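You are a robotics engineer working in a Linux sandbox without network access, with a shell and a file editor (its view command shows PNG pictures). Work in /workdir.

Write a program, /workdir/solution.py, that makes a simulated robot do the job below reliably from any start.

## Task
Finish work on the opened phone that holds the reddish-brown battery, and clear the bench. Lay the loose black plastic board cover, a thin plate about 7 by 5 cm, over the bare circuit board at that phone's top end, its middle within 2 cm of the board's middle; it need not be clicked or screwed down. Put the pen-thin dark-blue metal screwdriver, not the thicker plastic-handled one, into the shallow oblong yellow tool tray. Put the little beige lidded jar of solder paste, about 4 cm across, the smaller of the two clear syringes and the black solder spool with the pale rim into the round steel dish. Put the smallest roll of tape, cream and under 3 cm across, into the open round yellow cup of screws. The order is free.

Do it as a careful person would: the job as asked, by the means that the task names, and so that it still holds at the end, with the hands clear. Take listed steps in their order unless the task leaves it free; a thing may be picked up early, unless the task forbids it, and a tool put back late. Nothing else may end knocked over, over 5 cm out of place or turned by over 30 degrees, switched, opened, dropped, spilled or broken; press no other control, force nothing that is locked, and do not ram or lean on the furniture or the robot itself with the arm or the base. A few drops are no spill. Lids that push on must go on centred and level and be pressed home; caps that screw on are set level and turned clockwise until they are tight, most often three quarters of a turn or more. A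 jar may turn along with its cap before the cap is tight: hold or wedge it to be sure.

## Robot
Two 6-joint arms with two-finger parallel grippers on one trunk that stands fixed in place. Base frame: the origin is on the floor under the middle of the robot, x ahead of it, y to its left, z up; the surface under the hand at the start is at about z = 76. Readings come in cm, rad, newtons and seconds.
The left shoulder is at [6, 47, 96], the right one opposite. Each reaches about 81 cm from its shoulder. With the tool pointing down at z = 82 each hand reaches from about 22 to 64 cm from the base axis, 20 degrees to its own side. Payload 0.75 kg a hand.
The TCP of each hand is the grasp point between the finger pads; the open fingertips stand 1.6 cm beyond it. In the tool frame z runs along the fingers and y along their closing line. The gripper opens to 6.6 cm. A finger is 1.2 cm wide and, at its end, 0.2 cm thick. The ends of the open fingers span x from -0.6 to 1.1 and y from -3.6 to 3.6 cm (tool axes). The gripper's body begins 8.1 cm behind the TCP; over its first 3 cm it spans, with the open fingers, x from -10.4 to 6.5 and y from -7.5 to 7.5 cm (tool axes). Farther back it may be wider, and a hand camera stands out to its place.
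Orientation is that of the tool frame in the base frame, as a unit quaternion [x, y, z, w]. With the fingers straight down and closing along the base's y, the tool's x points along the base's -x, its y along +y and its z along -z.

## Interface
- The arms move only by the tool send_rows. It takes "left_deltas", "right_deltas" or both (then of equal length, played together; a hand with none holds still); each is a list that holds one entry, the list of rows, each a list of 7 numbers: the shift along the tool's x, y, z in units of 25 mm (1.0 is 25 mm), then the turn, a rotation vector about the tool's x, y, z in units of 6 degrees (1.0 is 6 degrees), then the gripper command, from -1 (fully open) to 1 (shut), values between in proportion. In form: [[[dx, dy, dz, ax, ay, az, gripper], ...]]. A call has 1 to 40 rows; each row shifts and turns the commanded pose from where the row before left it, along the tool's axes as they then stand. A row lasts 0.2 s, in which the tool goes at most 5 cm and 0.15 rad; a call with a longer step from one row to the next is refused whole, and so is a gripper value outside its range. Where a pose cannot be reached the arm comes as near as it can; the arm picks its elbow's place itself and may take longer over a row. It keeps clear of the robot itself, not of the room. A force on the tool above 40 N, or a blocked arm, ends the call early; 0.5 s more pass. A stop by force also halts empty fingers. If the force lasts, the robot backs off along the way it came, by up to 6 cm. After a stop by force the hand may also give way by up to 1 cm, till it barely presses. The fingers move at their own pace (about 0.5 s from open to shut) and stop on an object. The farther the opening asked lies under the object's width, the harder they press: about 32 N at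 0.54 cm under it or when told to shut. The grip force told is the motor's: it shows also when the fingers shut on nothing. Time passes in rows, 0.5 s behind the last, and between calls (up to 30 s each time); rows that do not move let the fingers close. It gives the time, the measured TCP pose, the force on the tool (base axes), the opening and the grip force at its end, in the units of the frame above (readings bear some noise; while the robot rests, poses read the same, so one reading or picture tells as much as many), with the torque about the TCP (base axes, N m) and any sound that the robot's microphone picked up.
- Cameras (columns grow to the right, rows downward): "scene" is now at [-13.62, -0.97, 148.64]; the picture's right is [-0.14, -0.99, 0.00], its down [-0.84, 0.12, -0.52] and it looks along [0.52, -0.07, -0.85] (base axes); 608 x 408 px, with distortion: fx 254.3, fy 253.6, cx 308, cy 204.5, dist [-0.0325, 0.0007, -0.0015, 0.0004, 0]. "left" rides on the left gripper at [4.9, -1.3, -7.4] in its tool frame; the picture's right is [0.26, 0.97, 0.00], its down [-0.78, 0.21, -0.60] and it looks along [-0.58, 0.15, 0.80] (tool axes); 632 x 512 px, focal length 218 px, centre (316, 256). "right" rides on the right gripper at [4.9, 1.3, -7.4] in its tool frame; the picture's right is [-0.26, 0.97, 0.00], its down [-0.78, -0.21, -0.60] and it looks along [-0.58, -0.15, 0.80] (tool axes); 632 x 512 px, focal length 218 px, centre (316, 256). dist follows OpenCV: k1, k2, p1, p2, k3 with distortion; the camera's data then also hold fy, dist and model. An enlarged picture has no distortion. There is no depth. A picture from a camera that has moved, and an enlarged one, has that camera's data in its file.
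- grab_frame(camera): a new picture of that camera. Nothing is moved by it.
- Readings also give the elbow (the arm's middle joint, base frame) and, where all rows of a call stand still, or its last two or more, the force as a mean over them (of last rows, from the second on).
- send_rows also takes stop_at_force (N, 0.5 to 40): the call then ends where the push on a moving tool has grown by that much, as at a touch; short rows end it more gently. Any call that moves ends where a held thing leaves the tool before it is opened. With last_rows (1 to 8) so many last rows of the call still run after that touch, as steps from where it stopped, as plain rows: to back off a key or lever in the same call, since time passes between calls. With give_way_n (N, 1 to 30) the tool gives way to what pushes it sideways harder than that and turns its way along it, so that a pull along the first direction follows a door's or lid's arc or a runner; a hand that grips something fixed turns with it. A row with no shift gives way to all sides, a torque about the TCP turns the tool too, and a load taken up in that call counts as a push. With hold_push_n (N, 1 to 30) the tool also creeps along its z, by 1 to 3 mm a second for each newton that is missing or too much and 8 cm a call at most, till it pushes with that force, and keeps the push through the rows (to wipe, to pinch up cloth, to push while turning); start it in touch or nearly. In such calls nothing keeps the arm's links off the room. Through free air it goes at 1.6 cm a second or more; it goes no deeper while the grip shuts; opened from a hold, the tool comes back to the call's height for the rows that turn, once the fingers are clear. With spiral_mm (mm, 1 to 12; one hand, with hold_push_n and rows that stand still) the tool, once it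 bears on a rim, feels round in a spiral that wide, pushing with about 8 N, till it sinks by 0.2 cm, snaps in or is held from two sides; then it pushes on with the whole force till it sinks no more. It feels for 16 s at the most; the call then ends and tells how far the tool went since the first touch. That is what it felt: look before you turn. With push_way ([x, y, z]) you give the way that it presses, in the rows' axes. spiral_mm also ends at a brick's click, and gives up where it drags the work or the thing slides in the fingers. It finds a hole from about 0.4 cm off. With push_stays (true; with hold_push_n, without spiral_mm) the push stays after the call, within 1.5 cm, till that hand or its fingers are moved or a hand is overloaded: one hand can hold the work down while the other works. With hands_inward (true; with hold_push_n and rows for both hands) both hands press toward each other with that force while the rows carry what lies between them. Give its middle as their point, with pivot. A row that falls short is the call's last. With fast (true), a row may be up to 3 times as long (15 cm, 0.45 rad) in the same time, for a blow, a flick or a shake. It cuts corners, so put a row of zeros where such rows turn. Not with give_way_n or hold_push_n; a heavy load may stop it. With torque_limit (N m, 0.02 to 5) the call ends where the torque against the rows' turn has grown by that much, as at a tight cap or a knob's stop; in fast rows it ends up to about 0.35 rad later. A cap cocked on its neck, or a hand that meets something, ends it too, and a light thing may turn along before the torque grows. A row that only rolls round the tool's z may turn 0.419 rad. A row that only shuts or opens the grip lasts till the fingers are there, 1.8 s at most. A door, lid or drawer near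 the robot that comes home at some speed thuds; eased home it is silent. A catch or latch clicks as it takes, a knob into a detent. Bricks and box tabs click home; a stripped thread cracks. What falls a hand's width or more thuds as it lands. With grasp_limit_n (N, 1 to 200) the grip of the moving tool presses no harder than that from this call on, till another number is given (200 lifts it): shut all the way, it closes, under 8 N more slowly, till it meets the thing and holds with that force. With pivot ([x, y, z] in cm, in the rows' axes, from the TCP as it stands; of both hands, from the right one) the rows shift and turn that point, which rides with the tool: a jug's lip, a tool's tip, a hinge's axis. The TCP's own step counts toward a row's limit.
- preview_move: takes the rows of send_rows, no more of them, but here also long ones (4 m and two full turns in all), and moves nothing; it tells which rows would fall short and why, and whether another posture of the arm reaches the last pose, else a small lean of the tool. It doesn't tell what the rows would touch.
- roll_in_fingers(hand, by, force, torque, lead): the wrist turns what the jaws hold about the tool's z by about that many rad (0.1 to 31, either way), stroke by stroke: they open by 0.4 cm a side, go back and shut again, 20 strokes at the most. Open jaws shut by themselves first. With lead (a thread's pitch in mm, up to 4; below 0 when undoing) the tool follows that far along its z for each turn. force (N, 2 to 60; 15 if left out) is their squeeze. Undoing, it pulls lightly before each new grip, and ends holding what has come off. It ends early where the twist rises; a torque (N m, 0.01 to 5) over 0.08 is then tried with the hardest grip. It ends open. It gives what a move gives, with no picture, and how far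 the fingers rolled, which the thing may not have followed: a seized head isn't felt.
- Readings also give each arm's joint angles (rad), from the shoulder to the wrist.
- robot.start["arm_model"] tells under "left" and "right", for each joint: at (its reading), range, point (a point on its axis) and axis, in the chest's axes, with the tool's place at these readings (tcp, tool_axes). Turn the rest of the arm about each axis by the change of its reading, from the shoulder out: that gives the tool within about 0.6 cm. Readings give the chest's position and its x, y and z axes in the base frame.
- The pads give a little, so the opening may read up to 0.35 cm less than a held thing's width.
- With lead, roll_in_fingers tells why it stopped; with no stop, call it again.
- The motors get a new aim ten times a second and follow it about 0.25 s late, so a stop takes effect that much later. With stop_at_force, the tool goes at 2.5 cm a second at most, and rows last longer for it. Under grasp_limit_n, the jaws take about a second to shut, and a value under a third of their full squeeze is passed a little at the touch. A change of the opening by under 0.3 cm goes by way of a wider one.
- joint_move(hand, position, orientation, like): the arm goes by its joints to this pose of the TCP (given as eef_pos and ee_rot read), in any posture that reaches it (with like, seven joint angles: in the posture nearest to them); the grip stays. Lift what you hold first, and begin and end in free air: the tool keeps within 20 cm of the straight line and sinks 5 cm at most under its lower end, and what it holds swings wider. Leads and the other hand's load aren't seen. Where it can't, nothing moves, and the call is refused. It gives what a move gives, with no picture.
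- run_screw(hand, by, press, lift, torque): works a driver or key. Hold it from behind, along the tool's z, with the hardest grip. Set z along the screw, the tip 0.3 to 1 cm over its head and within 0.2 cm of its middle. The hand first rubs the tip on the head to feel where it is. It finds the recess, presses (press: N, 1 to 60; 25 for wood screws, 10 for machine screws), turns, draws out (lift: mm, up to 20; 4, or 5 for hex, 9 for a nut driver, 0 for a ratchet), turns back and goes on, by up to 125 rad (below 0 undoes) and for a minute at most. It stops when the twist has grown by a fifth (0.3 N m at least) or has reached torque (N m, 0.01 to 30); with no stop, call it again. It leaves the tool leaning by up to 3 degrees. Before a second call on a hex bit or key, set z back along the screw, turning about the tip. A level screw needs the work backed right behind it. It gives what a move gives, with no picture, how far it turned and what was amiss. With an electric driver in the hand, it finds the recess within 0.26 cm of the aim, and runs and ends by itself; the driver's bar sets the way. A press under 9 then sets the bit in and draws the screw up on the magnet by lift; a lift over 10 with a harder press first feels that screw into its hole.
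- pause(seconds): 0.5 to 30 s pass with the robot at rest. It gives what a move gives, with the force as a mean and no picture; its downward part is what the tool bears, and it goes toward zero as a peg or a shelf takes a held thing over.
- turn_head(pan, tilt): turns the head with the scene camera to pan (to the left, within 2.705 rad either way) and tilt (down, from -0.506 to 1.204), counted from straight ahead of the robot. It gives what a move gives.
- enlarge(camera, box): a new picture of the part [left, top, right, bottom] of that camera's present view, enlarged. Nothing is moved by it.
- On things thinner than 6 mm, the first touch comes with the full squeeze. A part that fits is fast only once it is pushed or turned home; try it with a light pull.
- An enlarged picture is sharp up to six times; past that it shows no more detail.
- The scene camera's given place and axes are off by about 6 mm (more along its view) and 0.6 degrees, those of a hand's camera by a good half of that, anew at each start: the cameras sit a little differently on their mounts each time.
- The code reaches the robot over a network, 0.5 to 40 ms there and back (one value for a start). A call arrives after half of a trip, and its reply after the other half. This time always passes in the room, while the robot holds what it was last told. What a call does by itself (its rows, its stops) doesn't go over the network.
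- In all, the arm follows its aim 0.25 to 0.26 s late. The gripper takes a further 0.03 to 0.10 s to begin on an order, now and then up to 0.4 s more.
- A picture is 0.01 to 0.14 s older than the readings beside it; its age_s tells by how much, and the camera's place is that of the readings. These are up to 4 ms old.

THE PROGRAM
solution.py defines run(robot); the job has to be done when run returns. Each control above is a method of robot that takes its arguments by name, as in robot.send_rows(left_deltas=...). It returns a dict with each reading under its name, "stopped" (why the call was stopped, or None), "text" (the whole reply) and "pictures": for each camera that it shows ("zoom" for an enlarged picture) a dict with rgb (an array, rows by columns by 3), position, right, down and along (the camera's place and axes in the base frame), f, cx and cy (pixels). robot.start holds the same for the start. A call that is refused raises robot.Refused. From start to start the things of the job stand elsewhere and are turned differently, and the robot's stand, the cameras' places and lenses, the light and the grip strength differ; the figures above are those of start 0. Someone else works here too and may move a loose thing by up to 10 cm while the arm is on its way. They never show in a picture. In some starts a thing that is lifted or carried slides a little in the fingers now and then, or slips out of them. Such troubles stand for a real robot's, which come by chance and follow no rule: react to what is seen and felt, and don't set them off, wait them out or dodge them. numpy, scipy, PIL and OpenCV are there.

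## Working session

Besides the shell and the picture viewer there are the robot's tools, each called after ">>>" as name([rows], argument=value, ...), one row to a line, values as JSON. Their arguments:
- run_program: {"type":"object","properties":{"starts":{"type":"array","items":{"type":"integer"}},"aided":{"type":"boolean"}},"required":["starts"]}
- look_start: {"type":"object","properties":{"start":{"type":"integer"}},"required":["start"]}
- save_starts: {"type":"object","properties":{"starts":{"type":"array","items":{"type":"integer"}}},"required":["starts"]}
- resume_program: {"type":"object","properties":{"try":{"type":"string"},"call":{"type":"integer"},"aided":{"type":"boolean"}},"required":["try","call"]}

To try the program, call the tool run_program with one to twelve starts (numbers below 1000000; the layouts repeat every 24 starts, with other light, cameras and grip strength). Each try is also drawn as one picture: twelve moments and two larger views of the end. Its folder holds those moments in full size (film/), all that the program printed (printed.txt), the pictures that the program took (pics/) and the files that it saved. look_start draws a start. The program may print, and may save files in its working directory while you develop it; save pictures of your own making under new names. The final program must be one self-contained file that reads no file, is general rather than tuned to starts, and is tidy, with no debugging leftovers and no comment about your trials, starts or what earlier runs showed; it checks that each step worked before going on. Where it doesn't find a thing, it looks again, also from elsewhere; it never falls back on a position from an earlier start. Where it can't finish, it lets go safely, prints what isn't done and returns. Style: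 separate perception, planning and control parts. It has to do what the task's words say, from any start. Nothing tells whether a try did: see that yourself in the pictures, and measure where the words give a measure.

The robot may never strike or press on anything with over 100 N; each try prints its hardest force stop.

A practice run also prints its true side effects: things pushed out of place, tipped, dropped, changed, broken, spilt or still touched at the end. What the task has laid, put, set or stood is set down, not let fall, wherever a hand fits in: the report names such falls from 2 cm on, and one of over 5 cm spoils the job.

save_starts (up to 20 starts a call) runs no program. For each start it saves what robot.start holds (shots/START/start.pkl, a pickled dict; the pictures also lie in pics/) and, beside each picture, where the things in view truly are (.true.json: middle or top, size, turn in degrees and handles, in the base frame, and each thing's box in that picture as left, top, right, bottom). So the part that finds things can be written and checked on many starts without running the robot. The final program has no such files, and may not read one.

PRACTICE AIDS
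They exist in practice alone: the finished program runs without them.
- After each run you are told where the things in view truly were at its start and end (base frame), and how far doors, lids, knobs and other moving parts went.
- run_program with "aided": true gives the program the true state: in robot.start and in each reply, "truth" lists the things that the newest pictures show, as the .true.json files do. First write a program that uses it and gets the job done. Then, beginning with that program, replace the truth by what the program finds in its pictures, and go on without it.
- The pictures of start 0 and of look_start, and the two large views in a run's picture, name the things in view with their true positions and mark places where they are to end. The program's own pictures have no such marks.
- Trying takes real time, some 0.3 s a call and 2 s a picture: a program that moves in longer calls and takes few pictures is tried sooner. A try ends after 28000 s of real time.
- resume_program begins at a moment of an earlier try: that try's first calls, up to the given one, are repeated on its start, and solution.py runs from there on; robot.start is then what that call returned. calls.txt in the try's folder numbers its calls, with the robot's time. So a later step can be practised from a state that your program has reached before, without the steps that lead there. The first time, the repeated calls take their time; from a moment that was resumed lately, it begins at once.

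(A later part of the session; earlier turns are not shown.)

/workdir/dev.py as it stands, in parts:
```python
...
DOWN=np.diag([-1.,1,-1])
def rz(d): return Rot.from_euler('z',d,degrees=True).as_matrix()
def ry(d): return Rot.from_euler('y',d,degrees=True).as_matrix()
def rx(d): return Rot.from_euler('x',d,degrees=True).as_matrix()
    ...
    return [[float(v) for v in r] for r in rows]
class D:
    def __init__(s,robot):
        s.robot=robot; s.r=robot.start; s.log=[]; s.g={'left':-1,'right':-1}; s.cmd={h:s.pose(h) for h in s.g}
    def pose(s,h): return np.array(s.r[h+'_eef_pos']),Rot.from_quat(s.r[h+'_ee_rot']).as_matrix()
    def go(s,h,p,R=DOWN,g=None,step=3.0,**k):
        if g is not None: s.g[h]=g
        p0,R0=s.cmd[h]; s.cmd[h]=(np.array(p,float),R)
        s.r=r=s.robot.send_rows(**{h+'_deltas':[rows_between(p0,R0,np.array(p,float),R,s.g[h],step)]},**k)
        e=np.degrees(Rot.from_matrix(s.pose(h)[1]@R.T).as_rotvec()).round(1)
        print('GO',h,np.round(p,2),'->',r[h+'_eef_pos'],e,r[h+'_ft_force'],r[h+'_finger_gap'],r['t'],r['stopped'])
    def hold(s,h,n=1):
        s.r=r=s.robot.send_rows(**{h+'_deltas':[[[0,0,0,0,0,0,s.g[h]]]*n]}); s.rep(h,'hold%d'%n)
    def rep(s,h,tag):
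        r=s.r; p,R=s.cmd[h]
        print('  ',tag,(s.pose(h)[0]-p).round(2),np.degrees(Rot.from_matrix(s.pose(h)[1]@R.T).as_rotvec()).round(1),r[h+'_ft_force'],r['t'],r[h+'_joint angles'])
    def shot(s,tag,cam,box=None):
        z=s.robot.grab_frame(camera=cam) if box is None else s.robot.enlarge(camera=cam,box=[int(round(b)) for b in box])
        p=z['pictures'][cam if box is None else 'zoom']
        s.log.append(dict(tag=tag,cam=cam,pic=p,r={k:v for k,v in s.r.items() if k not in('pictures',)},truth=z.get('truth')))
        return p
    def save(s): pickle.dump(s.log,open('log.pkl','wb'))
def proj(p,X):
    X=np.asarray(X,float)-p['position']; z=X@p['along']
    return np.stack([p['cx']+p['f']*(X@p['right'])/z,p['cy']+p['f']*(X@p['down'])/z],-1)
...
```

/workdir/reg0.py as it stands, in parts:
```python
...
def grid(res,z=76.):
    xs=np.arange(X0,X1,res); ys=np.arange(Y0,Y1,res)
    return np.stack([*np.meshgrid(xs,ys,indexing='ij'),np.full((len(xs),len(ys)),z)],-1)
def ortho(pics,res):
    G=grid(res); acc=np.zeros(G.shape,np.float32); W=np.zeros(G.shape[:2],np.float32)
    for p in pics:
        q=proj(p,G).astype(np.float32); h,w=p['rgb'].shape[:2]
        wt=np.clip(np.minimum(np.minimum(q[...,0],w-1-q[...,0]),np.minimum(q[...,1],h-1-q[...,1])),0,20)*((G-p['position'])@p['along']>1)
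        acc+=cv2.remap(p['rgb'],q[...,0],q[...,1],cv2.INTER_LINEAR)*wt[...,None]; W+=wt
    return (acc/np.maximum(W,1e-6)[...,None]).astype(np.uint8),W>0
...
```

View /workdir/v/map_005_start6.png

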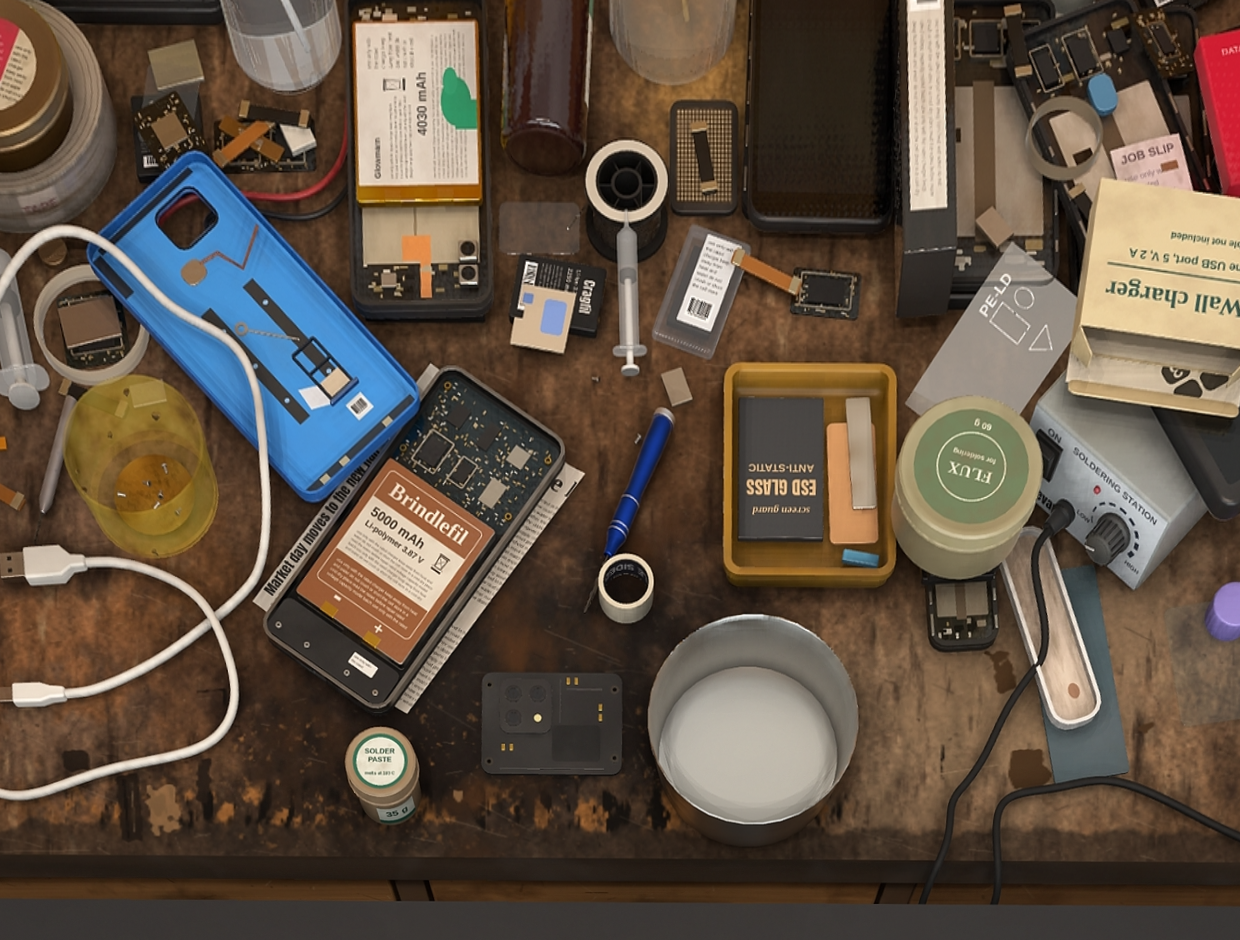

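```bash
cd /workdir; sed -i "s/        print('GO'/        if s.verbose: print('GO'/; s/^class D:/class D:\n    verbose=False/" dev.py; cat > solution.py <<'E'
import sys; sys.path.insert(0,'/workdir')
from dev import *
def run(robot):
    d=D(robot)
    d.go('left',[18,24,108]); d.go('right',[25,-35,108])
    d.r=robot.turn_head(pan=0.0,tilt=0.93)
    sc=d.shot('scene','scene')
    d.shot('wall','scene',[0,0,300,200])
    d.shot('back','scene',[170,50,470,250])
    d.go('left',[18,24,108]); d.go('left',[8,22,108])
    d.shot('wall','scene',[60,50,300,211])
    for p,R in (([32,-5,104],rz(90)@ry(-35)@DOWN),([40,-3,104],rz(90)@ry(-35)@DOWN),([28,-3,104],rz(70)@ry(-35)@DOWN),([36,-6,98],ry(-10)@DOWN),([36,2,98],ry(-10)@DOWN)):
        if p[0]==32: d.go('right',[30,-15,104],rz(45)@DOWN)
        d.go('right',p,R); d.hold('right',3); d.shot('hand','right'); d.shot('handz','right',[158,30,474,286])
    d.save()
E
```

```text
(no output)
```

>>> run_program(starts=[2], aided=true)

```text
start 2: the program ran to its end; ended at 24 s after 30 calls; force stops 0; side effects: none; picture: runs/008_start2/film.png
truly, at the start (base frame, cm): board cover middle [30.0, 4.0, 76.1], turned -90.0 degrees; opened phone middle [38.8, 10.8, 76.4], turned -125.0 degrees; solder paste jar middle [26.5, 12.0, 77.4], turned -90.0 degrees; steel dish middle [27.8, -5.7, 77.8], turned 94.0 degrees; precision screwdriver middle [40.2, 0.4, 76.5], turned 68.0 degrees; tool tray middle [41.8, -8.6, 76.7], turned -90.0 degrees; small syringe middle [50.8, 0.3, 77.5], turned -88.0 degrees; solder spool middle [54.6, 0.9, 77.5], turned -90.0 degrees; small tape roll middle [36.4, 0.3, 76.5], turned -89.0 degrees; screw cup middle [41.2, 23.7, 77.7], turned -90.0 degrees; earbud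 middle [37.0, 29.8, 104.9], turned -92.0 degrees; neckband pod middle [33.1, 31.0, 102.9], turned 138.0 degrees; earbud wire middle [36.9, 30.0, 110.2]; neckband pod middle [36.8, 30.0, 117.2], turned -180.0 degrees; charging cable middle [40.8, 34.0, 104.4]; neckband earphones middle [34.2, 30.7, 118.6]
truly, at the end (base frame, cm): board cover middle [30.0, 4.0, 76.1], turned -90.0 degrees; opened phone middle [38.8, 10.8, 76.4], turned -125.0 degrees; solder paste jar middle [26.5, 12.0, 77.4], turned -90.0 degrees; steel dish middle [27.8, -5.7, 77.8], turned 94.0 degrees; precision screwdriver middle [40.2, 0.4, 76.5], turned 68.0 degrees; tool tray middle [41.8, -8.6, 76.7], turned -90.0 degrees; small syringe middle [50.8, 0.3, 77.5], turned -88.0 degrees; solder spool middle [54.6, 0.9, 77.5], turned -90.0 degrees; small tape roll middle [36.4, 0.3, 76.5], turned -89.0 degrees; screw cup middle [41.2, 23.7, 77.7], turned -90.0 degrees; lid middle [26.5, 12.0, 78.5], turned -90.0 degrees; 5000 mAh phone battery middle [37.5, 11.7, 76.7], turned -125.0 degrees; folded newspaper middle [39.1, 10.5, 76.0]; screen guard pack middle [42.4, -7.3, 76.5], turned 90.0 degrees; small shield can middle [46.8, -2.1, 76.1], turned -70.0 degrees; speaker screw middle [33.4, 16.0, 76.6], turned -125.0 degrees
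truly, parts that move: heat dial turns from -110 (shut) to 110 (open) degrees: -110 at the start, -110 to -110 on the way, -110 at the end; spray button slides from 0 (shut) to 4 (open) mm: -0 at the start, -0 to -0 on the way, -0 at the end; syringe plunger slides from 0 (shut) to 25 (open) mm: -0 at the start, -0 to -0 on the way, -0 at the end
   hold3 [-0.05 -0.08  0.83] [ 0.8 -0.5  0.2] [1.1, 1.6, 6.2] 13.0 [0.864, 0.138, 0.0, 1.562, 0.464, 0.991, -0.881]
   hold3 [-0.09 -0.22  0.34] [ 0.4 -0.   0. ] [-15.6, -13.1, -6.8] 15.3 [0.761, 0.386, 0.0, 1.216, 0.48, 1.133, -0.927]
   hold3 [ 0.26  0.09 -0.56] [-0.7  0.5 -0.1] [8.4, 12.5, 1.9] 17.8 [1.066, 0.094, 0.0, 1.656, 0.126, 0.805, -0.213]
   hold3 [-0.12 -0.05  0.35] [ 0.4 -0.2  0.4] [-12.3, -16.0, -6.4] 21.8 [0.997, 0.461, 0.0, 1.185, -0.147, 1.396, 1.009]
   hold3 [0.02 0.02 0.44] [0.3 0.  0.3] [-14.7, -28.9, -9.4] 24.1 [1.073, 0.845, 0.0, 0.504, -0.15, 1.703, 1.042]
```

```bash
cd /workdir; python3 -c "
from dev import *
L=pickle.load(open('runs/008_start2/log.pkl','rb'))
print([(i,e['tag']) for i,e in enumerate(L)])
f=lambda i:cv2.resize(L[i]['pic']['rgb'],(608,410))
a=np.hstack([f(3),f(2)])
b=np.hstack([L[i]['pic']['rgb'][::-1,::-1][60:,12:620] for i in (4,6)])
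cv2.imwrite('v/a.png',np.vstack([a,b])[...,::-1])
"
```

```text
[(0, 'scene'), (1, 'wall'), (2, 'back'), (3, 'wall'), (4, 'hand'), (5, 'handz'), (6, 'hand'), (7, 'handz'), (8, 'hand'), (9, 'handz'), (10, 'hand'), (11, 'handz'), (12, 'hand'), (13, 'handz')]
```

View /workdir/v/a.png

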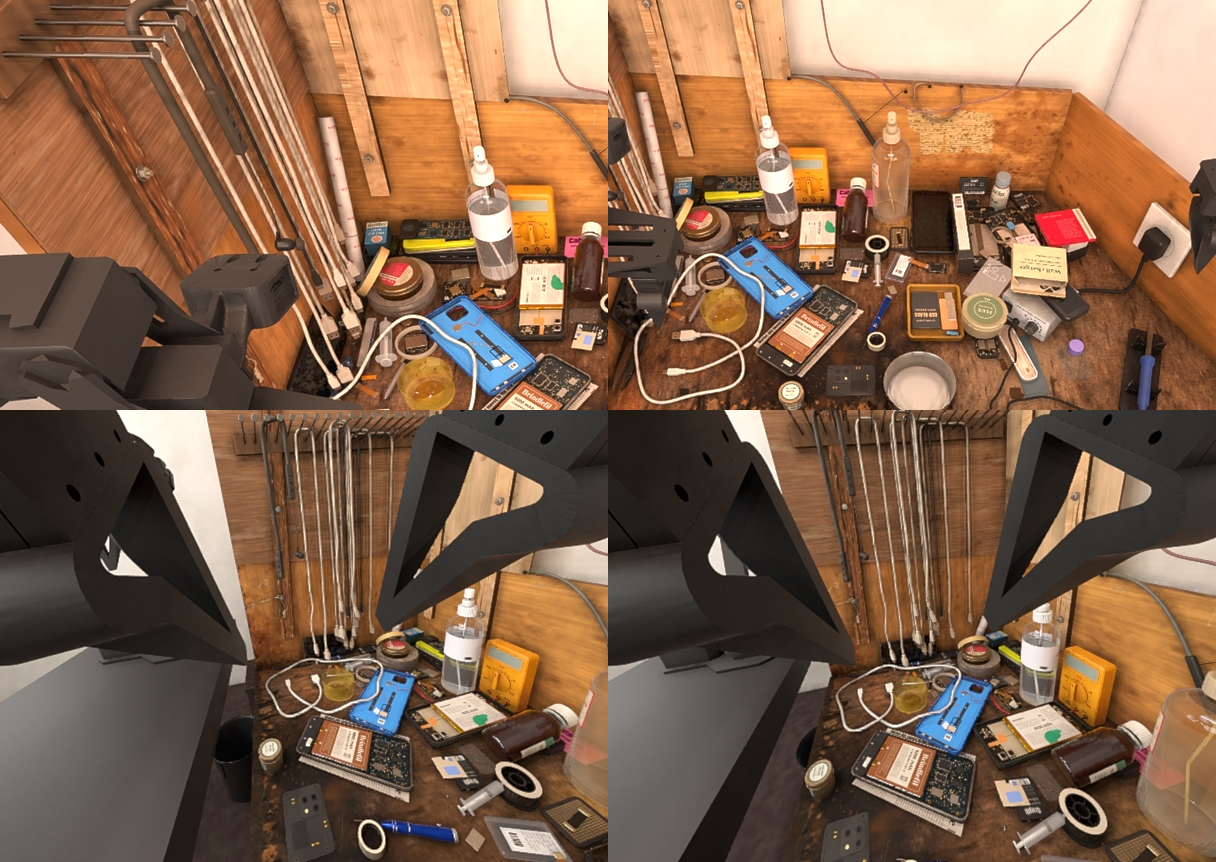

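```bash
cd /workdir; sed -i "s/^        print('  ',tag/        if s.verbose: print('  ',tag/" dev.py; cat > solution.py <<'E'
import sys; sys.path.insert(0,'/workdir')
from dev import *
def run(robot):
    d=D(robot); t0=time.time()
    d.go('left',[20,20,106],rz(-40)@DOWN); d.go('left',[3,26,104],rz(-98)@DOWN)
    d.go('right',[20,-20,106],rz(40)@DOWN); d.go('right',[3,-26,104],rz(98)@DOWN)
    def cover(tag,X,nx,ny):
        sc=d.shot(tag+'_full','scene'); u=proj(sc,X)
        lo=np.maximum(u.min(0),0); hi=np.minimum(u.max(0),[608,408]); s=(hi-lo)/[nx,ny]
        for i in range(nx):
            for j in range(ny):
                a=np.maximum(lo+s*[i,j]-3,0); b=np.minimum(lo+s*[i+1,j+1]+3,[608,408])
                p=d.shot(tag,'scene',[*a,*b])
        return p['rgb'].shape,p['f']
    B=np.array([[x,y,76] for x in (22,65) for y in (-30,30)])
    for k,pan in enumerate((0.55,-0.55)):
        d.r=robot.turn_head(pan=pan,tilt=0.93); o=cover(f'bench{k}',B,2,2)
    print(o)
    for s,c in enumerate((0.62,0,-0.62)):
        X=np.array([[-20+70*np.cos(e)*np.cos(c+a),70*np.cos(e)*np.sin(c+a),150-70*np.sin(e)] for a in (-.35,0,.35) for e in (0.25,0.9)])
        for k,dp in enumerate((0.45,-0.45)):
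            d.r=robot.turn_head(pan=c+dp,tilt=0.62); o=cover(f'room{s}{k}',X,1,1)
    print(o, time.time()-t0)
    cov=[t for t in robot.start['truth'] if t['name']=='board cover'] if isinstance(robot.start['truth'],list) else None
    if cov is None: print(type(robot.start['truth']),list(robot.start['truth'])); y=0
    else: y=cov[0]['centre'][1]-4
    def hs(h,p,R,g=-1):
        d.go(h,np.add(p,[0,y,0]),R,g=g); d.hold(h,2); d.shot('hand',h)
    d.go('right',[22,-15,102],rz(50)@DOWN)
    hs('right',[32,-2,92],rz(45)@DOWN); d.shot('tips','right',[216,150,416,280])
    hs('right',[30,4,83],rz(90)@DOWN,-0.8); hs('right',[30,4,80.5],rz(90)@DOWN,-0.8)
    hs('right',[27,11,85],rz(75)@ry(-8)@DOWN,-0.4)
    hs('right',[41,-0.5,85],rz(-20)@rx(8)@DOWN,0.3); hs('right',[41,-0.5,81],rz(-20)@rx(8)@DOWN,0.3); d.shot('tips','right',[216,150,416,280])
    hs('right',[49,-1,84],rz(45)@ry(-25)@DOWN,0)
    hs('right',[52,-1,85],rz(45)@ry(-38)@DOWN,-0.5)
    hs('right',[42,-8,86],rz(30)@DOWN,0.3)
    hs('right',[28,-7,86],rz(30)@DOWN,0.3)
    d.go('right',[20,-20,106],rz(40)@DOWN); d.go('right',[3,-26,104],rz(98)@DOWN)
    d.go('left',[20,12,102],rz(-60)@DOWN)
    hs('left',[28,6,90],rz(-60)@DOWN); d.shot('tips','left',[216,150,416,280])
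    hs('left',[30,4,82],rz(-90)@DOWN,-0.8)
    hs('left',[27,11,84],rz(-60)@DOWN,-0.3)
    print(time.time()-t0)
    d.save()
E
```

```text
(no output)
```

>>> run_program(starts=[0,3,7,15], aided=true)

```text
start 0: the program ran to its end; ended at 65 s after 80 calls; force stops 0; side effects: none; picture: runs/009_start0/film.png
truly, at the start (base frame, cm): board cover middle [30.0, 4.0, 76.1], turned -90.0 degrees; opened phone middle [38.8, 10.8, 76.4], turned -125.0 degrees; solder paste jar middle [26.5, 12.0, 77.4], turned -90.0 degrees; steel dish middle [27.8, -6.1, 77.8], turned -167.0 degrees; precision screwdriver middle [40.2, 0.4, 76.5], turned 68.0 degrees; tool tray middle [41.8, -8.6, 76.7], turned -90.0 degrees; solder spool middle [54.6, 0.9, 77.5], turned -90.0 degrees; small tape roll middle [36.4, 0.3, 76.5], turned -89.0 degrees; screw cup middle [41.2, 23.7, 77.7], turned -90.0 degrees; earbud middle [37.0, 29.8, 104.9], turned -92.0 degrees; neckband pod middle [33.1, 31.0, 102.9], turned 138.0 degrees; earbud wire middle [36.9, 30.0, 110.2]; charging cable middle [40.8, 34.0, 104.4]; phone plug middle [45.5, 31.3, 91.8], turned 116.0 degrees; charging cable middle [47.1, 32.2, 107.0]; charging cable middle [47.9, 33.1, 104.8]
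truly, at the end (base frame, cm): board cover middle [30.0, 4.0, 76.1], turned -90.0 degrees; opened phone middle [38.8, 10.8, 76.4], turned -125.0 degrees; solder paste jar middle [26.5, 12.0, 77.4], turned -90.0 degrees; steel dish middle [27.8, -6.1, 77.8], turned -167.0 degrees; precision screwdriver middle [40.2, 0.4, 76.5], turned 68.0 degrees; tool tray middle [41.8, -8.6, 76.7], turned -90.0 degrees; small syringe middle [50.8, 0.3, 77.5], turned -88.0 degrees; solder spool middle [54.6, 0.9, 77.5], turned -90.0 degrees; small tape roll middle [36.4, 0.3, 76.5], turned -89.0 degrees; screw cup middle [41.2, 23.7, 77.7], turned -90.0 degrees; lid middle [26.5, 12.0, 78.5], turned -90.0 degrees; speaker screw middle [31.1, 12.6, 76.7], turned -125.0 degrees; 5000 mAh phone battery middle [37.5, 11.7, 76.7], turned -125.0 degrees; folded newspaper middle [39.1, 10.5, 76.0]; charging cable middle [38.2, 26.2, 76.8]; tiny screw middle [44.2, -0.2, 76.1], turned 50.0 degrees
truly, parts that move: heat dial turns from -110 (shut) to 110 (open) degrees: -110 at the start, -110 to -110 on the way, -110 at the end; syringe plunger slides from 0 (shut) to 25 (open) mm: -0 at the start, -0 to -0 on the way, -0 at the end
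((410, 608, 3), 1067.8)
((410, 608, 3), 379.5) 30.348812580108643
73.73606753349304

start 3: the program ran to its end; ended at 64 s after 80 calls; force stops 0; side effects: none; picture: runs/009_start3/film.png
truly, at the start (base frame, cm): board cover middle [30.0, -6.0, 76.1], turned -90.0 degrees; opened phone middle [38.8, 0.8, 76.4], turned -125.0 degrees; solder paste jar middle [26.5, 2.0, 77.4], turned -90.0 degrees; steel dish middle [27.2, -15.4, 77.8], turned 0.0 degrees; precision screwdriver middle [40.2, -9.6, 76.5], turned 68.0 degrees; tool tray middle [41.8, -18.6, 76.7], turned -90.0 degrees; small syringe middle [50.7, -9.7, 77.5], turned -88.0 degrees; solder spool middle [54.6, -9.1, 77.5], turned -90.0 degrees; small tape roll middle [36.4, -9.7, 76.5], turned -89.0 degrees; screw cup middle [41.2, 13.7, 77.7], turned -90.0 degrees; neckband pod middle [33.1, 21.0, 102.9], turned 138.0 degrees; earbud middle [37.0, 19.8, 104.9], turned -92.0 degrees; charging cable middle [40.8, 24.0, 104.4]; neckband pod middle [36.8, 20.0, 117.2], turned -180.0 degrees; neckband earphones middle [34.2, 20.7, 118.6]; phone plug middle [45.5, 21.3, 91.8], turned 116.0 degrees
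truly, at the end (base frame, cm): board cover middle [30.0, -6.0, 76.1], turned -90.0 degrees; opened phone middle [38.8, 0.8, 76.4], turned -125.0 degrees; solder paste jar middle [26.5, 2.0, 77.4], turned -90.0 degrees; steel dish middle [27.2, -15.4, 77.8], turned 0.0 degrees; precision screwdriver middle [40.2, -9.6, 76.5], turned 68.0 degrees; tool tray middle [41.8, -18.6, 76.7], turned -90.0 degrees; small syringe middle [50.7, -9.7, 77.5], turned -88.0 degrees; solder spool middle [54.6, -9.1, 77.5], turned -90.0 degrees; small tape roll middle [36.4, -9.7, 76.5], turned -89.0 degrees; screw cup middle [41.2, 13.7, 77.7], turned -90.0 degrees; lid middle [26.5, 2.0, 78.5], turned -90.0 degrees; 5000 mAh phone battery middle [37.5, 1.7, 76.7], turned -125.0 degrees; folded newspaper middle [39.1, 0.5, 76.0]; charging cable middle [38.1, 16.2, 76.8]; tiny screw middle [44.2, -10.2, 76.1], turned 50.0 degrees; phone back cover middle [48.8, 8.6, 77.1], turned -47.0 degrees
truly, parts that move: heat dial turns from -110 (shut) to 110 (open) degrees: -110 at the start, -110 to -110 on the way, -110 at the end; tweezer leg turns from 0 (shut) to 2 (open) degrees: -0 at the start, -0 to -0 on the way, -0 at the end; tweezer leg turns from 0 (shut) to 2 (open) degrees: -0 at the start, -0 to -0 on the way, -0 at the end; tweezer leg turns from 0 (shut) to 2 (open) degrees: -0 at the start, -0 to -0 on the way, -0 at the end; syringe plunger slides from 0 (shut) to 25 (open) mm: -0 at the start, -0 to -0 on the way, -0 at the end
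((410, 608, 3), 1087.6)
((410, 608, 3), 406.2) 31.19659185409546
73.53995990753174

start 7: the program ran to its end; ended at 66 s after 80 calls; force stops 0; side effects: none; picture: runs/009_start7/film.png
truly, at the start (base frame, cm): board cover middle [30.0, -1.0, 76.1], turned -90.0 degrees; opened phone middle [38.8, 5.8, 76.4], turned -125.0 degrees; solder paste jar middle [26.5, 7.0, 77.4], turned -90.0 degrees; steel dish middle [27.2, -12.6, 77.8], turned -90.0 degrees; precision screwdriver middle [40.2, -4.6, 76.5], turned 68.0 degrees; tool tray middle [41.8, -13.6, 76.7], turned -90.0 degrees; solder spool middle [54.6, -4.1, 77.5], turned -90.0 degrees; small tape roll middle [36.4, -4.7, 76.5], turned -89.0 degrees; screw cup middle [41.2, 18.7, 77.7], turned -90.0 degrees; neckband pod middle [33.1, 26.0, 102.9], turned 138.0 degrees; earbud middle [37.0, 24.8, 104.9], turned -92.0 degrees; lid middle [39.2, -20.7, 80.5], turned 75.0 degrees; flux tub middle [39.2, -20.7, 79.4], turned 75.0 degrees; charging cable middle [40.8, 29.0, 104.4]; phone plug middle [45.5, 26.3, 91.8], turned 116.0 degrees; station power switch middle [41.1, -24.5, 79.0], turned to 12.0 degrees (shut 12.0, open -12.0)
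truly, at the end (base frame, cm): board cover middle [30.0, -1.0, 76.1], turned -90.0 degrees; opened phone middle [38.8, 5.8, 76.4], turned -125.0 degrees; solder paste jar middle [26.5, 7.0, 77.4], turned -90.0 degrees; steel dish middle [27.2, -12.6, 77.8], turned -90.0 degrees; precision screwdriver middle [40.2, -4.6, 76.5], turned 68.0 degrees; tool tray middle [41.8, -13.6, 76.7], turned -90.0 degrees; small syringe middle [50.8, -4.7, 77.5], turned -88.0 degrees; solder spool middle [54.6, -4.1, 77.5], turned -90.0 degrees; small tape roll middle [36.4, -4.7, 76.5], turned -89.0 degrees; screw cup middle [41.2, 18.7, 77.7], turned -90.0 degrees; lid middle [26.5, 7.0, 78.5], turned -90.0 degrees; speaker screw middle [31.1, 7.6, 76.7], turned -125.0 degrees; 5000 mAh phone battery middle [37.5, 6.7, 76.7], turned -125.0 degrees; folded newspaper middle [39.1, 5.5, 76.0]; charging cable middle [38.1, 21.2, 76.8]; tiny screw middle [44.2, -5.2, 76.1], turned 50.0 degrees
truly, parts that move: station power switch turns from 12 (shut) to -12 (open) degrees: 12 at the start, 12 to 12 on the way, 12 at the end; heat dial turns from -110 (shut) to 110 (open) degrees: -110 at the start, -110 to -110 on the way, -110 at the end; syringe plunger slides from 0 (shut) to 25 (open) mm: -0 at the start, -0 to -0 on the way, -0 at the end
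((410, 608, 3), 1075.0)
((410, 608, 3), 383.4) 30.320114135742188
72.88096809387207

start 15: the program ran to its end; ended at 65 s after 80 calls; force stops 0; side effects: none; picture: runs/009_start15/film.png
truly, at the start (base frame, cm): board cover middle [30.0, 4.0, 76.1], turned -90.0 degrees; opened phone middle [38.8, 10.8, 76.4], turned -125.0 degrees; solder paste jar middle [26.5, 12.0, 77.4], turned -90.0 degrees; steel dish middle [27.8, -5.5, 77.8], turned 170.0 degrees; precision screwdriver middle [40.2, 0.4, 76.5], turned 68.0 degrees; tool tray middle [41.8, -8.6, 76.7], turned -90.0 degrees; small syringe middle [50.8, 0.3, 77.5], turned -88.0 degrees; solder spool middle [54.6, 0.9, 77.5], turned -90.0 degrees; small tape roll middle [36.4, 0.4, 76.5], turned -89.0 degrees; screw cup middle [41.2, 23.7, 77.7], turned -90.0 degrees; neckband pod middle [33.1, 31.1, 102.9], turned 138.0 degrees; earbud middle [37.0, 29.8, 104.9], turned -92.0 degrees; charging cable middle [40.8, 34.0, 104.4]; neckband earphones middle [34.2, 30.7, 118.6]; lid middle [39.2, -15.7, 80.5], turned 75.0 degrees; charging cable middle [47.1, 32.2, 107.0]
truly, at the end (base frame, cm): board cover middle [30.0, 4.0, 76.1], turned -90.0 degrees; opened phone middle [38.8, 10.8, 76.4], turned -125.0 degrees; solder paste jar middle [26.5, 12.0, 77.4], turned -90.0 degrees; steel dish middle [30.8, -5.4, 77.8], turned 171.0 degrees; precision screwdriver middle [40.2, 0.4, 76.5], turned 68.0 degrees; tool tray middle [41.8, -8.6, 76.7], turned -90.0 degrees; small syringe middle [50.8, 0.3, 77.5], turned -88.0 degrees; solder spool middle [54.6, 0.9, 77.5], turned -90.0 degrees; small tape roll middle [36.4, 0.4, 76.5], turned -89.0 degrees; screw cup middle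 [41.2, 23.7, 77.7], turned -90.0 degrees; lid middle [26.5, 12.0, 78.5], turned -90.0 degrees; speaker screw middle [31.1, 12.6, 76.7], turned -125.0 degrees; speaker screw middle [32.0, 14.0, 76.6], turned -125.0 degrees; 5000 mAh phone battery middle [37.5, 11.7, 76.7], turned -125.0 degrees; folded newspaper middle [39.1, 10.5, 76.0]; charging cable middle [38.1, 26.2, 76.8]
truly, parts that move: station power switch turns from 12 (shut) to -12 (open) degrees: 12 at the start, 12 to 12 on the way, 12 at the end; heat dial turns from -110 (shut) to 110 (open) degrees: -110 at the start, -110 to -110 on the way, -110 at the end; syringe plunger slides from 0 (shut) to 25 (open) mm: -0 at the start, -0 to -0 on the way, -0 at the end
((410, 608, 3), 1086.7)
((410, 608, 3), 415.9) 31.04949188232422
75.64477801322937
```

```bash
mkdir -p /workdir/src; cd /workdir; cat > src/a_head.py <<'E'
"""Finish the opened phone and clear the repair bench with a two-armed robot.

The file has four parts:
  perception  head-camera stereo, finding things, fixing the hand's true pose by its camera
  planning    arm kinematics, clearance, choice of hand, grasp, place and way
  control     friction-compensated arm moves, guarded descents and the grippers
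  job         the six pick-and-place steps, each checked and repeated where it failed

Lengths are in cm, angles in rad, poses are 4 x 4 matrices in the base frame.
"""
from dataclasses import dataclass, field, replace

import cv2
import numpy as np
from scipy import ndimage, optimize
from scipy.spatial import cKDTree
from scipy.spatial.transform import Rotation

BENCH_Z = 76.0
UP = np.array([0.0, 0.0, 1.0])
HANDS = ("left", "right")


class Trouble(Exception):
    """A step did not work out; it may be tried again."""


# ======================================================================================
# Geometry
# ======================================================================================

def turn(vector):
    """Rotation matrix of a rotation vector."""
    return cv2.Rodrigues(np.asarray(vector, float))[0]


def turn_vector(rotation):
    return Rotation.from_matrix(rotation).as_rotvec()


def pose_of(position, rotation=None):
    pose = np.eye(4)
    pose[:3, 3] = position
    if rotation is not None:
        pose[:3, :3] = rotation
    return pose


def inverse(pose):
    rotation = pose[:3, :3].T
    return pose_of(-rotation @ pose[:3, 3], rotation)


def carry(pose, points):
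    """Points of a frame, given in the frame that its pose is given in."""
    return np.asarray(points, float) @ pose[:3, :3].T + pose[:3, 3]


def shifted(pose, shift):
    return pose_of(pose[:3, 3] + shift, pose[:3, :3])


def nudged(pose, step):
    """The pose shifted by step[:3] and turned by step[3:], along its own axes."""
    return pose @ pose_of(step[:3], turn(step[3:]))


def pose_gap(start, end):
    """Distance and angle between two poses."""
    return (np.linalg.norm(end[:3, 3] - start[:3, 3]),
            np.linalg.norm(turn_vector(start[:3, :3].T @ end[:3, :3])))


def between(start, end, part):
    twist = turn_vector(start[:3, :3].T @ end[:3, :3])
    return pose_of(start[:3, 3] + part * (end[:3, 3] - start[:3, 3]),
                   start[:3, :3] @ turn(part * twist))


def heading(angle):
    return np.array([np.cos(angle), np.sin(angle), 0.0])


def wrapped(angle, period=2 * np.pi):
    return (angle + period / 2) % period - period / 2


E
cat > src/b_views.py <<'E'
# ======================================================================================
# Perception: pictures, top views and stereo
# ======================================================================================

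class Grid:
    """A level raster. Its rows run along the heading `angle`, its columns to the left."""

    def __init__(self, centre, half_size, step, angle=0.0):
        self.step = step
        self.shape = tuple(2 * int(round(half / step)) + 1 for half in half_size)
        axes = step * np.column_stack([heading(angle + np.pi / 2)[:2], heading(angle)[:2]])
        middle = (np.array(self.shape[::-1]) - 1) / 2
        self.matrix = np.eye(3)
        self.matrix[:2, :2] = axes
        self.matrix[:2, 2] = np.asarray(centre[:2]) - axes @ middle

    def points(self, cells, z=BENCH_Z):
        """Base-frame points of (column, row) cells."""
        flat = np.asarray(cells, float) @ self.matrix[:2, :2].T + self.matrix[:2, 2]
        return np.concatenate([flat, np.broadcast_to(z, flat.shape[:-1])[..., None]], -1)

    def cells(self, points):
        back = np.linalg.inv(self.matrix)
        return np.asarray(points)[..., :2] @ back[:2, :2].T + back[:2, 2]

    def all_points(self, z=BENCH_Z):
        return self.points(np.moveaxis(np.indices(self.shape)[::-1], 0, -1), z)

    def sample(self, layer, points):
        """The layer's values in the cells nearest to the points."""
        cells = np.rint(self.cells(points)).astype(int)
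        return layer[np.clip(cells[..., 1], 0, self.shape[0] - 1),
                     np.clip(cells[..., 0], 0, self.shape[1] - 1)]


@dataclass(frozen=True, eq=False)
class View:
    """A picture with its pinhole camera; `free` marks the pixels that show the room."""
    rgb: np.ndarray
    lens: np.ndarray
    pose: np.ndarray
    free: np.ndarray

    @classmethod
    def of(cls, picture):
        lens = np.array([[picture["f"], 0, picture["cx"] - 0.5],
                         [0, picture["f"], picture["cy"] - 0.5], [0, 0, 1]])
        axes = np.column_stack([picture[name] for name in ("right", "down", "along")])
        pose = pose_of(picture["position"], Rotation.from_matrix(axes).as_matrix())
        rgb = np.ascontiguousarray(picture["rgb"], np.uint8)
        return cls(rgb, lens, pose, np.full(rgb.shape[:2], 255, np.uint8))

    @classmethod
    def mosaic(cls, tiles):
        """One view out of enlargements that were taken from the same place."""
        focal = min(tile.lens[0, 0] for tile in tiles)
        lens = np.diag([focal, focal, 1.0])
        corners = np.vstack([
            np.array([[0, 0, 1], [*tile.free.shape[::-1], 1]]) @ (lens @ np.linalg.inv(tile.lens)).T
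            for tile in tiles])[:, :2]
        lens[:2, 2] = -corners.min(0)
        size = tuple(np.ptp(corners, axis=0).astype(int))
        rgb, free = np.zeros((size[1], size[0], 3), np.uint8), np.zeros(size[::-1], np.uint8)
        for tile in tiles:
            warp = (lens @ tile.pose[:3, :3].T @ tiles[0].pose[:3, :3] @ np.linalg.inv(tile.lens))
            inside = cv2.warpPerspective(tile.free, warp, size)
            inside = cv2.erode(inside, np.ones((5, 5), np.uint8)) == 255
            rgb[inside] = cv2.warpPerspective(tile.rgb, warp, size, flags=cv2.INTER_CUBIC)[inside]
            free[inside] = 255
        return cls(rgb, lens, tiles[0].pose, free)

    @property
    def position(self):
        return self.pose[:3, 3]

    def at(self, pose):
        return replace(self, pose=pose)

    def project(self, points):
        local = carry(inverse(self.pose), points) @ self.lens.T
        return local[..., :2] / np.maximum(local[..., 2:], 1e-3)

    def rays(self, pixels):
        local = (np.asarray(pixels, float) - self.lens[:2, 2]) / self.lens[0, 0]
        return np.concatenate([local, np.ones_like(local[..., :1])], -1) @ self.pose[:3, :3].T

    def hit(self, pixels, z=BENCH_Z):
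        """Where the pixels' rays meet the level z."""
        rays = self.rays(pixels)
        return self.position + rays * ((z - self.position[2]) / rays[..., 2])[..., None]

    def slide(self, points, z):
        """The points, moved along their lines of sight to the level z."""
        rays = np.asarray(points) - self.position
        return self.position + rays * ((z - self.position[2]) / rays[..., 2])[..., None]

    def top_view(self, grid, z=BENCH_Z):
        """The picture laid on the level z, and the cells that it covers."""
        lift = np.vstack([grid.matrix[:2], [0, 0, z]]) - np.outer(self.position, [0, 0, 1])
        warp = self.lens @ self.pose[:3, :3].T @ lift
        rows, columns = grid.shape
        middle = grid.points([columns / 2, rows / 2], z)
        scale = grid.step * self.lens[0, 0] / np.linalg.norm(middle - self.position)
        rgb = cv2.GaussianBlur(self.rgb, (0, 0), 0.35 * scale) if scale > 1.5 else self.rgb
        flags = cv2.INTER_LINEAR | cv2.WARP_INVERSE_MAP
        seen = cv2.warpPerspective(self.free, warp, (columns, rows), flags=flags) == 255
        seen &= warp[2, 0] * np.arange(columns) + warp[2, 1] * np.arange(rows)[:, None] > -warp[2, 2]
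        return cv2.warpPerspective(rgb, warp, (columns, rows), flags=flags), seen


def texture(rgb, fine=0.7, coarse=4.0):
    """The picture's detail, freed of its light and shade and evened in contrast."""
    grey = np.log(cv2.cvtColor(rgb, cv2.COLOR_RGB2GRAY).astype(np.float32) + 12)
    detail = cv2.GaussianBlur(grey, (0, 0), fine) - cv2.GaussianBlur(grey, (0, 0), coarse)
    return detail / np.sqrt(cv2.GaussianBlur(detail * detail, (0, 0), coarse) + 0.02 ** 2)


def peak_of(scores):
    """(column, row) of the highest score, to a fraction of a cell; None on the border."""
    column, row = cv2.minMaxLoc(scores)[3]
    if not (0 < row < scores.shape[0] - 1 and 0 < column < scores.shape[1] - 1):
        return None
    near = scores[row - 1:row + 2, column - 1:column + 2].astype(float)
    slope = np.array([near[1, 2] - near[1, 0], near[2, 1] - near[0, 1]]) / 2
    mixed = (near[2, 2] + near[0, 0] - near[0, 2] - near[2, 0]) / 4
    bend = np.array([[near[1, 0] + near[1, 2] - 2 * near[1, 1], mixed],
                     [mixed, near[0, 1] + near[2, 1] - 2 * near[1, 1]]])
    if np.linalg.eigvalsh(bend)[1] > -1e-6:
        return None
    return np.array([column, row]) - np.clip(np.linalg.solve(bend, slope), -1, 1)


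def match_patches(first, second, grid, half, reach, stride, least=0.55):
    """Bench-level points where two views show the same patch of texture."""
    (one, seen_one), (other, seen_other) = first.top_view(grid), second.top_view(grid)
    one, other = texture(one), texture(other)
    window = np.ones((2 * half + 1, 2 * half + 1), np.uint8)
    usable = cv2.erode((seen_one & seen_other).astype(np.uint8), window)
    usable &= cv2.cornerMinEigenVal(one, 2 * half + 1) > 0.004
    edge = half + reach
    pairs = []
    for row in range(edge, grid.shape[0] - edge, stride):
        for column in range(edge, grid.shape[1] - edge, stride):
            if not usable[row, column]:
                continue
            scores = cv2.matchTemplate(
                other[row - edge:row + edge + 1, column - edge:column + edge + 1],
                one[row - half:row + half + 1, column - half:column + half + 1],
                cv2.TM_CCOEFF_NORMED)
            peak = peak_of(scores) if scores.max() > least else None
            if peak is not None:
                pairs.append([(column, row), peak + (column - reach, row - reach)])
    points = grid.points(np.reshape(pairs, (-1, 2, 2)))
    return points[:, 0], points[:, 1]


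def robust_fit(misfit, spread, scales, start=None):
    """Parameters near zero (within `spread`) that make most rows of misfit() small."""
    guess = np.zeros(len(spread)) if start is None else start.copy()
    for scale in scales:
        for _ in range(3):
            errors = misfit(guess)
            slopes = np.stack([(misfit(guess + step) - errors).ravel()
                               for step in np.diag(spread) * 1e-3], 1) * 1e3
            size = np.sum(errors.reshape(len(errors), -1) ** 2, 1) / scale ** 2
            weights = np.repeat((1 + size) ** -2 / scale ** 2, errors.size // len(errors))
            normal = slopes.T @ (slopes * weights[:, None]) + np.eye(len(spread))
            pull = slopes.T @ (weights * errors.ravel()) + guess / spread
            guess = guess - spread * np.linalg.solve(normal, pull)
    return guess


def pair_misfit(first, second, pixels_first, pixels_second):
    """How far matched rays miss each other on the bench: across and along the baseline."""
    gap = second.hit(pixels_second) - first.hit(pixels_first)
    along = first.position - second.position
    along /= np.linalg.norm(along)
    return gap @ np.cross(UP, along), gap @ along


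def calibrate_head(left, right, grid, mount=None):
    """The head camera's error on its mount, and both views with it taken out.

    The two views are from one tilt and two pans. Their rays must meet, and for the bare
    bench they must meet at the bench's level. A known mount error is kept as it is.
    """
    spread = np.array([0.4, 0.4, 0.6, 0.007, 0.007, 0.007, 0.001, 0.001, 0.001])
    known = np.zeros(6) if mount is None else mount
    if mount is not None:
        spread[:6] *= 1e-3

    def corrected(error):
        slack = np.r_[0, 0, 0, error[6:]]
        return (left.at(nudged(left.pose, known + error[:6])),
                right.at(nudged(right.pose, known + error[:6] + slack)))

    error = np.zeros(9)
    passes = [(0.16, 14, 24, (0.5, 0.2, 0.1, 0.05))] if mount is None else []
    for step, reach, stride, scales in passes + [(grid.step, 5, 16, (0.05, 0.02, 0.012, 0.008))]:
        first, second = corrected(error)
        raster = Grid(grid.points(np.array(grid.shape[::-1]) / 2),
                      np.array(grid.shape) * grid.step / 2, step)
        here, there = match_patches(first, second, raster, 9, reach, stride // (1 + (reach > 5)))
        if len(here) < 60:
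            raise Trouble("the head camera's two views of the bench do not match")
        pixels = first.project(here), second.project(there)

        def misfit(trial):
            across, along = pair_misfit(*corrected(trial), *pixels)
            return np.r_[across, np.where(along < 0, 1.0, 1.5) * along]

        error = robust_fit(misfit, spread, scales, error)
    return known + error[:6], corrected(error)


def stereo_heights(left, right, grid, highest):
    """Height over the bench of what each cell of the left top view shows; NaN if unsure.

    The grid's columns must run along the line from the right camera to the left one.
    """
    base, above = np.linalg.norm(left.position - right.position), left.position[2] - BENCH_Z
    count = 16 * int(np.ceil((base * highest / (above - highest) / grid.step + 4) / 16))
    tops = [view.top_view(grid) for view in (left, right)]
    pictures = [np.pad(np.clip(128 + 45 * texture(rgb, 0.6, 6.0), 0, 255).astype(np.uint8)[:, ::-1],
                       ((0, 0), (count, 8))) for rgb, _ in tops]
    matcher = cv2.StereoSGBM_create(
        minDisparity=-3, numDisparities=count, blockSize=5, P1=400, P2=3200, disp12MaxDiff=1,
        preFilterCap=63, uniquenessRatio=12, speckleWindowSize=120, speckleRange=1,
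        mode=cv2.STEREO_SGBM_MODE_HH)
    shift = (matcher.compute(*pictures)[:, count:-8][:, ::-1] / 16).astype(np.float32)
    sure = (shift >= -3) & tops[0][1]
    one, other = (texture(rgb) for rgb, _ in tops)
    rows, columns = np.indices(grid.shape, np.float32)

    def mean(layer):
        return cv2.GaussianBlur(layer, (0, 0), 2.5)

    slope = cv2.Sobel(one, cv2.CV_32F, 1, 0, scale=1 / 8)
    for _ in range(2):
        moved = cv2.remap(other, columns + shift, rows, cv2.INTER_CUBIC)
        aim = shift * slope * slope + (one - moved) * slope
        better = mean(aim * sure) / (mean(slope * slope * sure) + 1e-6)
        shift = np.where(np.abs(better - shift) < 0.7, better, shift)
    moved = cv2.remap(other, columns + shift, rows, cv2.INTER_CUBIC)
    sure &= cv2.remap(tops[1][1].astype(np.uint8), columns + shift, rows, cv2.INTER_NEAREST) > 0
    sure &= mean(one * moved) > 0.7 * np.sqrt(mean(one * one) * mean(moved * moved))
    sure &= mean(slope * slope) > 0.004
    shift *= grid.step
    return np.where(sure, above * shift / (base + shift), np.nan)


E
cat > build.py <<'E'
import glob,sys
src=''.join(open(f).read() for f in sorted(glob.glob('/workdir/src/[a-y]_*.py')))
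open('/workdir/core.py','w').write(src)
E
cat > t1.py <<'E'
import build, pickle, time, sys
from core import *
np.set_printoptions(precision=3,suppress=True,linewidth=160)
def load(s):
    L=pickle.load(open(f'runs/009_start{s}/log.pkl','rb'))
    return L,lambda tag:View.mosaic([View.of(e['pic']) for e in L if e['tag']==tag])
def cmap(h,hi,lo=0):
    im=cv2.applyColorMap(np.clip((np.nan_to_num(h)-lo)/(hi-lo)*255,0,255).astype(np.uint8),cv2.COLORMAP_TURBO); im[np.isnan(h)]=0; return im[::-1,::-1]
if __name__=='__main__':
  for s in (0,3,7,15):
    L,V=load(s); a,b=V('bench0'),V('bench1'); t=time.time()
    g=Grid((43.5,0),(21.5,30),0.06)
    m,(a2,b2)=calibrate_head(a,b,g); print(s,m[:3],np.degrees(m[3:]),time.time()-t,a2.position-b2.position)
    base=a2.position-b2.position; g=Grid((43.5,0),(21.5,30),0.06,np.arctan2(base[1],base[0])-np.pi/2)
    h=stereo_heights(a2,b2,g,22); print(time.time()-t, np.isnan(h).mean())
    cv2.imwrite(f'v/h{s}.png',cmap(h,4,-0.5))
E
python3 t1.py
```

```text
0 [-0.268  0.862 -0.471] [ 0.473 -0.349  0.359] 1.4927470684051514 [-0.289  7.073  0.   ]
2.362332344055176 0.13409184957302112
3 [0.099 0.512 0.678] [-0.777  0.34  -0.122] 1.341533899307251 [ 0.103  8.065 -0.01 ]
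2.1255838871002197 0.1533445633864044
7 [-0.287  0.03   1.182] [-0.363  0.035 -0.022] 1.237316608428955 [-0.301  8.804 -0.   ]
2.12491512298584 0.22498282749328774
15 [-0.018  0.677  0.192] [-0.813 -0.036  0.105] 1.259286880493164 [-0.019  7.633  0.   ]
1.9281857013702393 0.13168421536622374
```

View /workdir/v/h0.png

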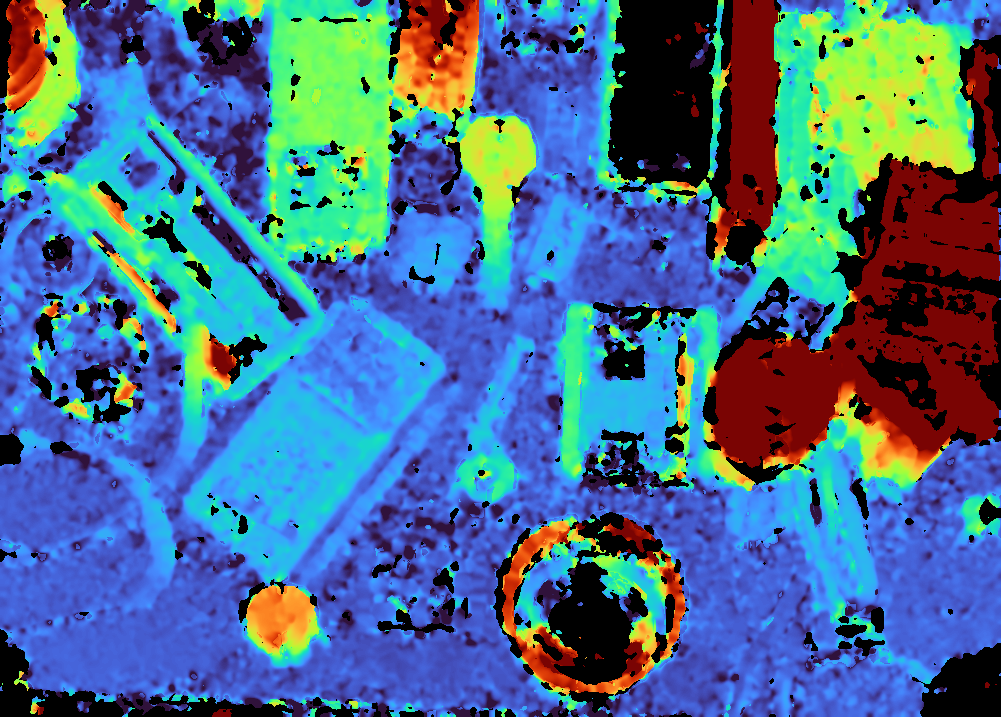

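```bash
cd /workdir; cat > t2.py <<'E'
from t1 import *
ims=[]
for s in (0,3):
    L,V=load(s); a,b=V('bench0'),V('bench1'); t=time.time()
    g=Grid((43.5,0),(21.5,30),0.06)
    m,(a2,b2)=calibrate_head(a,b,g)
    P=[]
    for k in range(3):
        a,b=[V(f'room{k}{i}') for i in (0,1)]; a,b=[v.at(nudged(v.pose,m)) for v in (a,b)]
        base=a.position-b.position; ang=np.arctan2(base[1],base[0])-np.pi/2
        g=Grid(np.array([-20,0,0])+125*heading(ang),(80,60),0.25,ang)
        h=stereo_heights(a,b,g,55); ok=~np.isnan(h)
        X=a.slide(g.all_points()[ok],BENCH_Z+h[ok]); P.append(X); print(base,time.time()-t,len(X))
        if s==0: ims.append(cmap(h,55)); cv2.imwrite(f'v/r{k}.png',a.top_view(g)[0][::-1,::-1,::-1])
    P=np.vstack(P); G=Grid((45,0),(40,60),0.25); c=np.rint(G.cells(P)).astype(int); ok=(c>=0).all(1)&(c[:,0]<G.shape[1])&(c[:,1]<G.shape[0])
    H=np.full(G.shape,-5.); np.maximum.at(H,(c[ok,1],c[ok,0]),P[ok,2]-76); H[H==-5]=np.nan
    im=np.ascontiguousarray(cmap(H,55))
    for x in range(10,90,10):
        for y in range(-50,60,10):
            u=G.cells(np.array([x,y])); cv2.circle(im,(int(G.shape[1]-1-u[0]),int(G.shape[0]-1-u[1])),1,(255,255,255),-1)
    cv2.imwrite(f'v/top{s}.png',im)
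A=np.hstack([cv2.imread('v/r0.png'),ims[0]]); B=np.hstack([cv2.imread('v/top0.png'),cv2.imread('v/top3.png')])
cv2.imwrite('v/a.png',np.vstack([A,B]))
E
python3 t2.py
```

```text
[-4.413  5.798  0.   ] 1.3927700519561768 150577
[-0.232  7.28   0.   ] 1.8250963687896729 146252
[4.052 6.078 0.   ] 2.2457988262176514 92527
[-4.738  6.8   -0.   ] 1.3285400867462158 121621
[ 0.086  8.261 -0.   ] 1.7349519729614258 147212
[4.879 6.69  0.   ] 2.1231651306152344 96169
```

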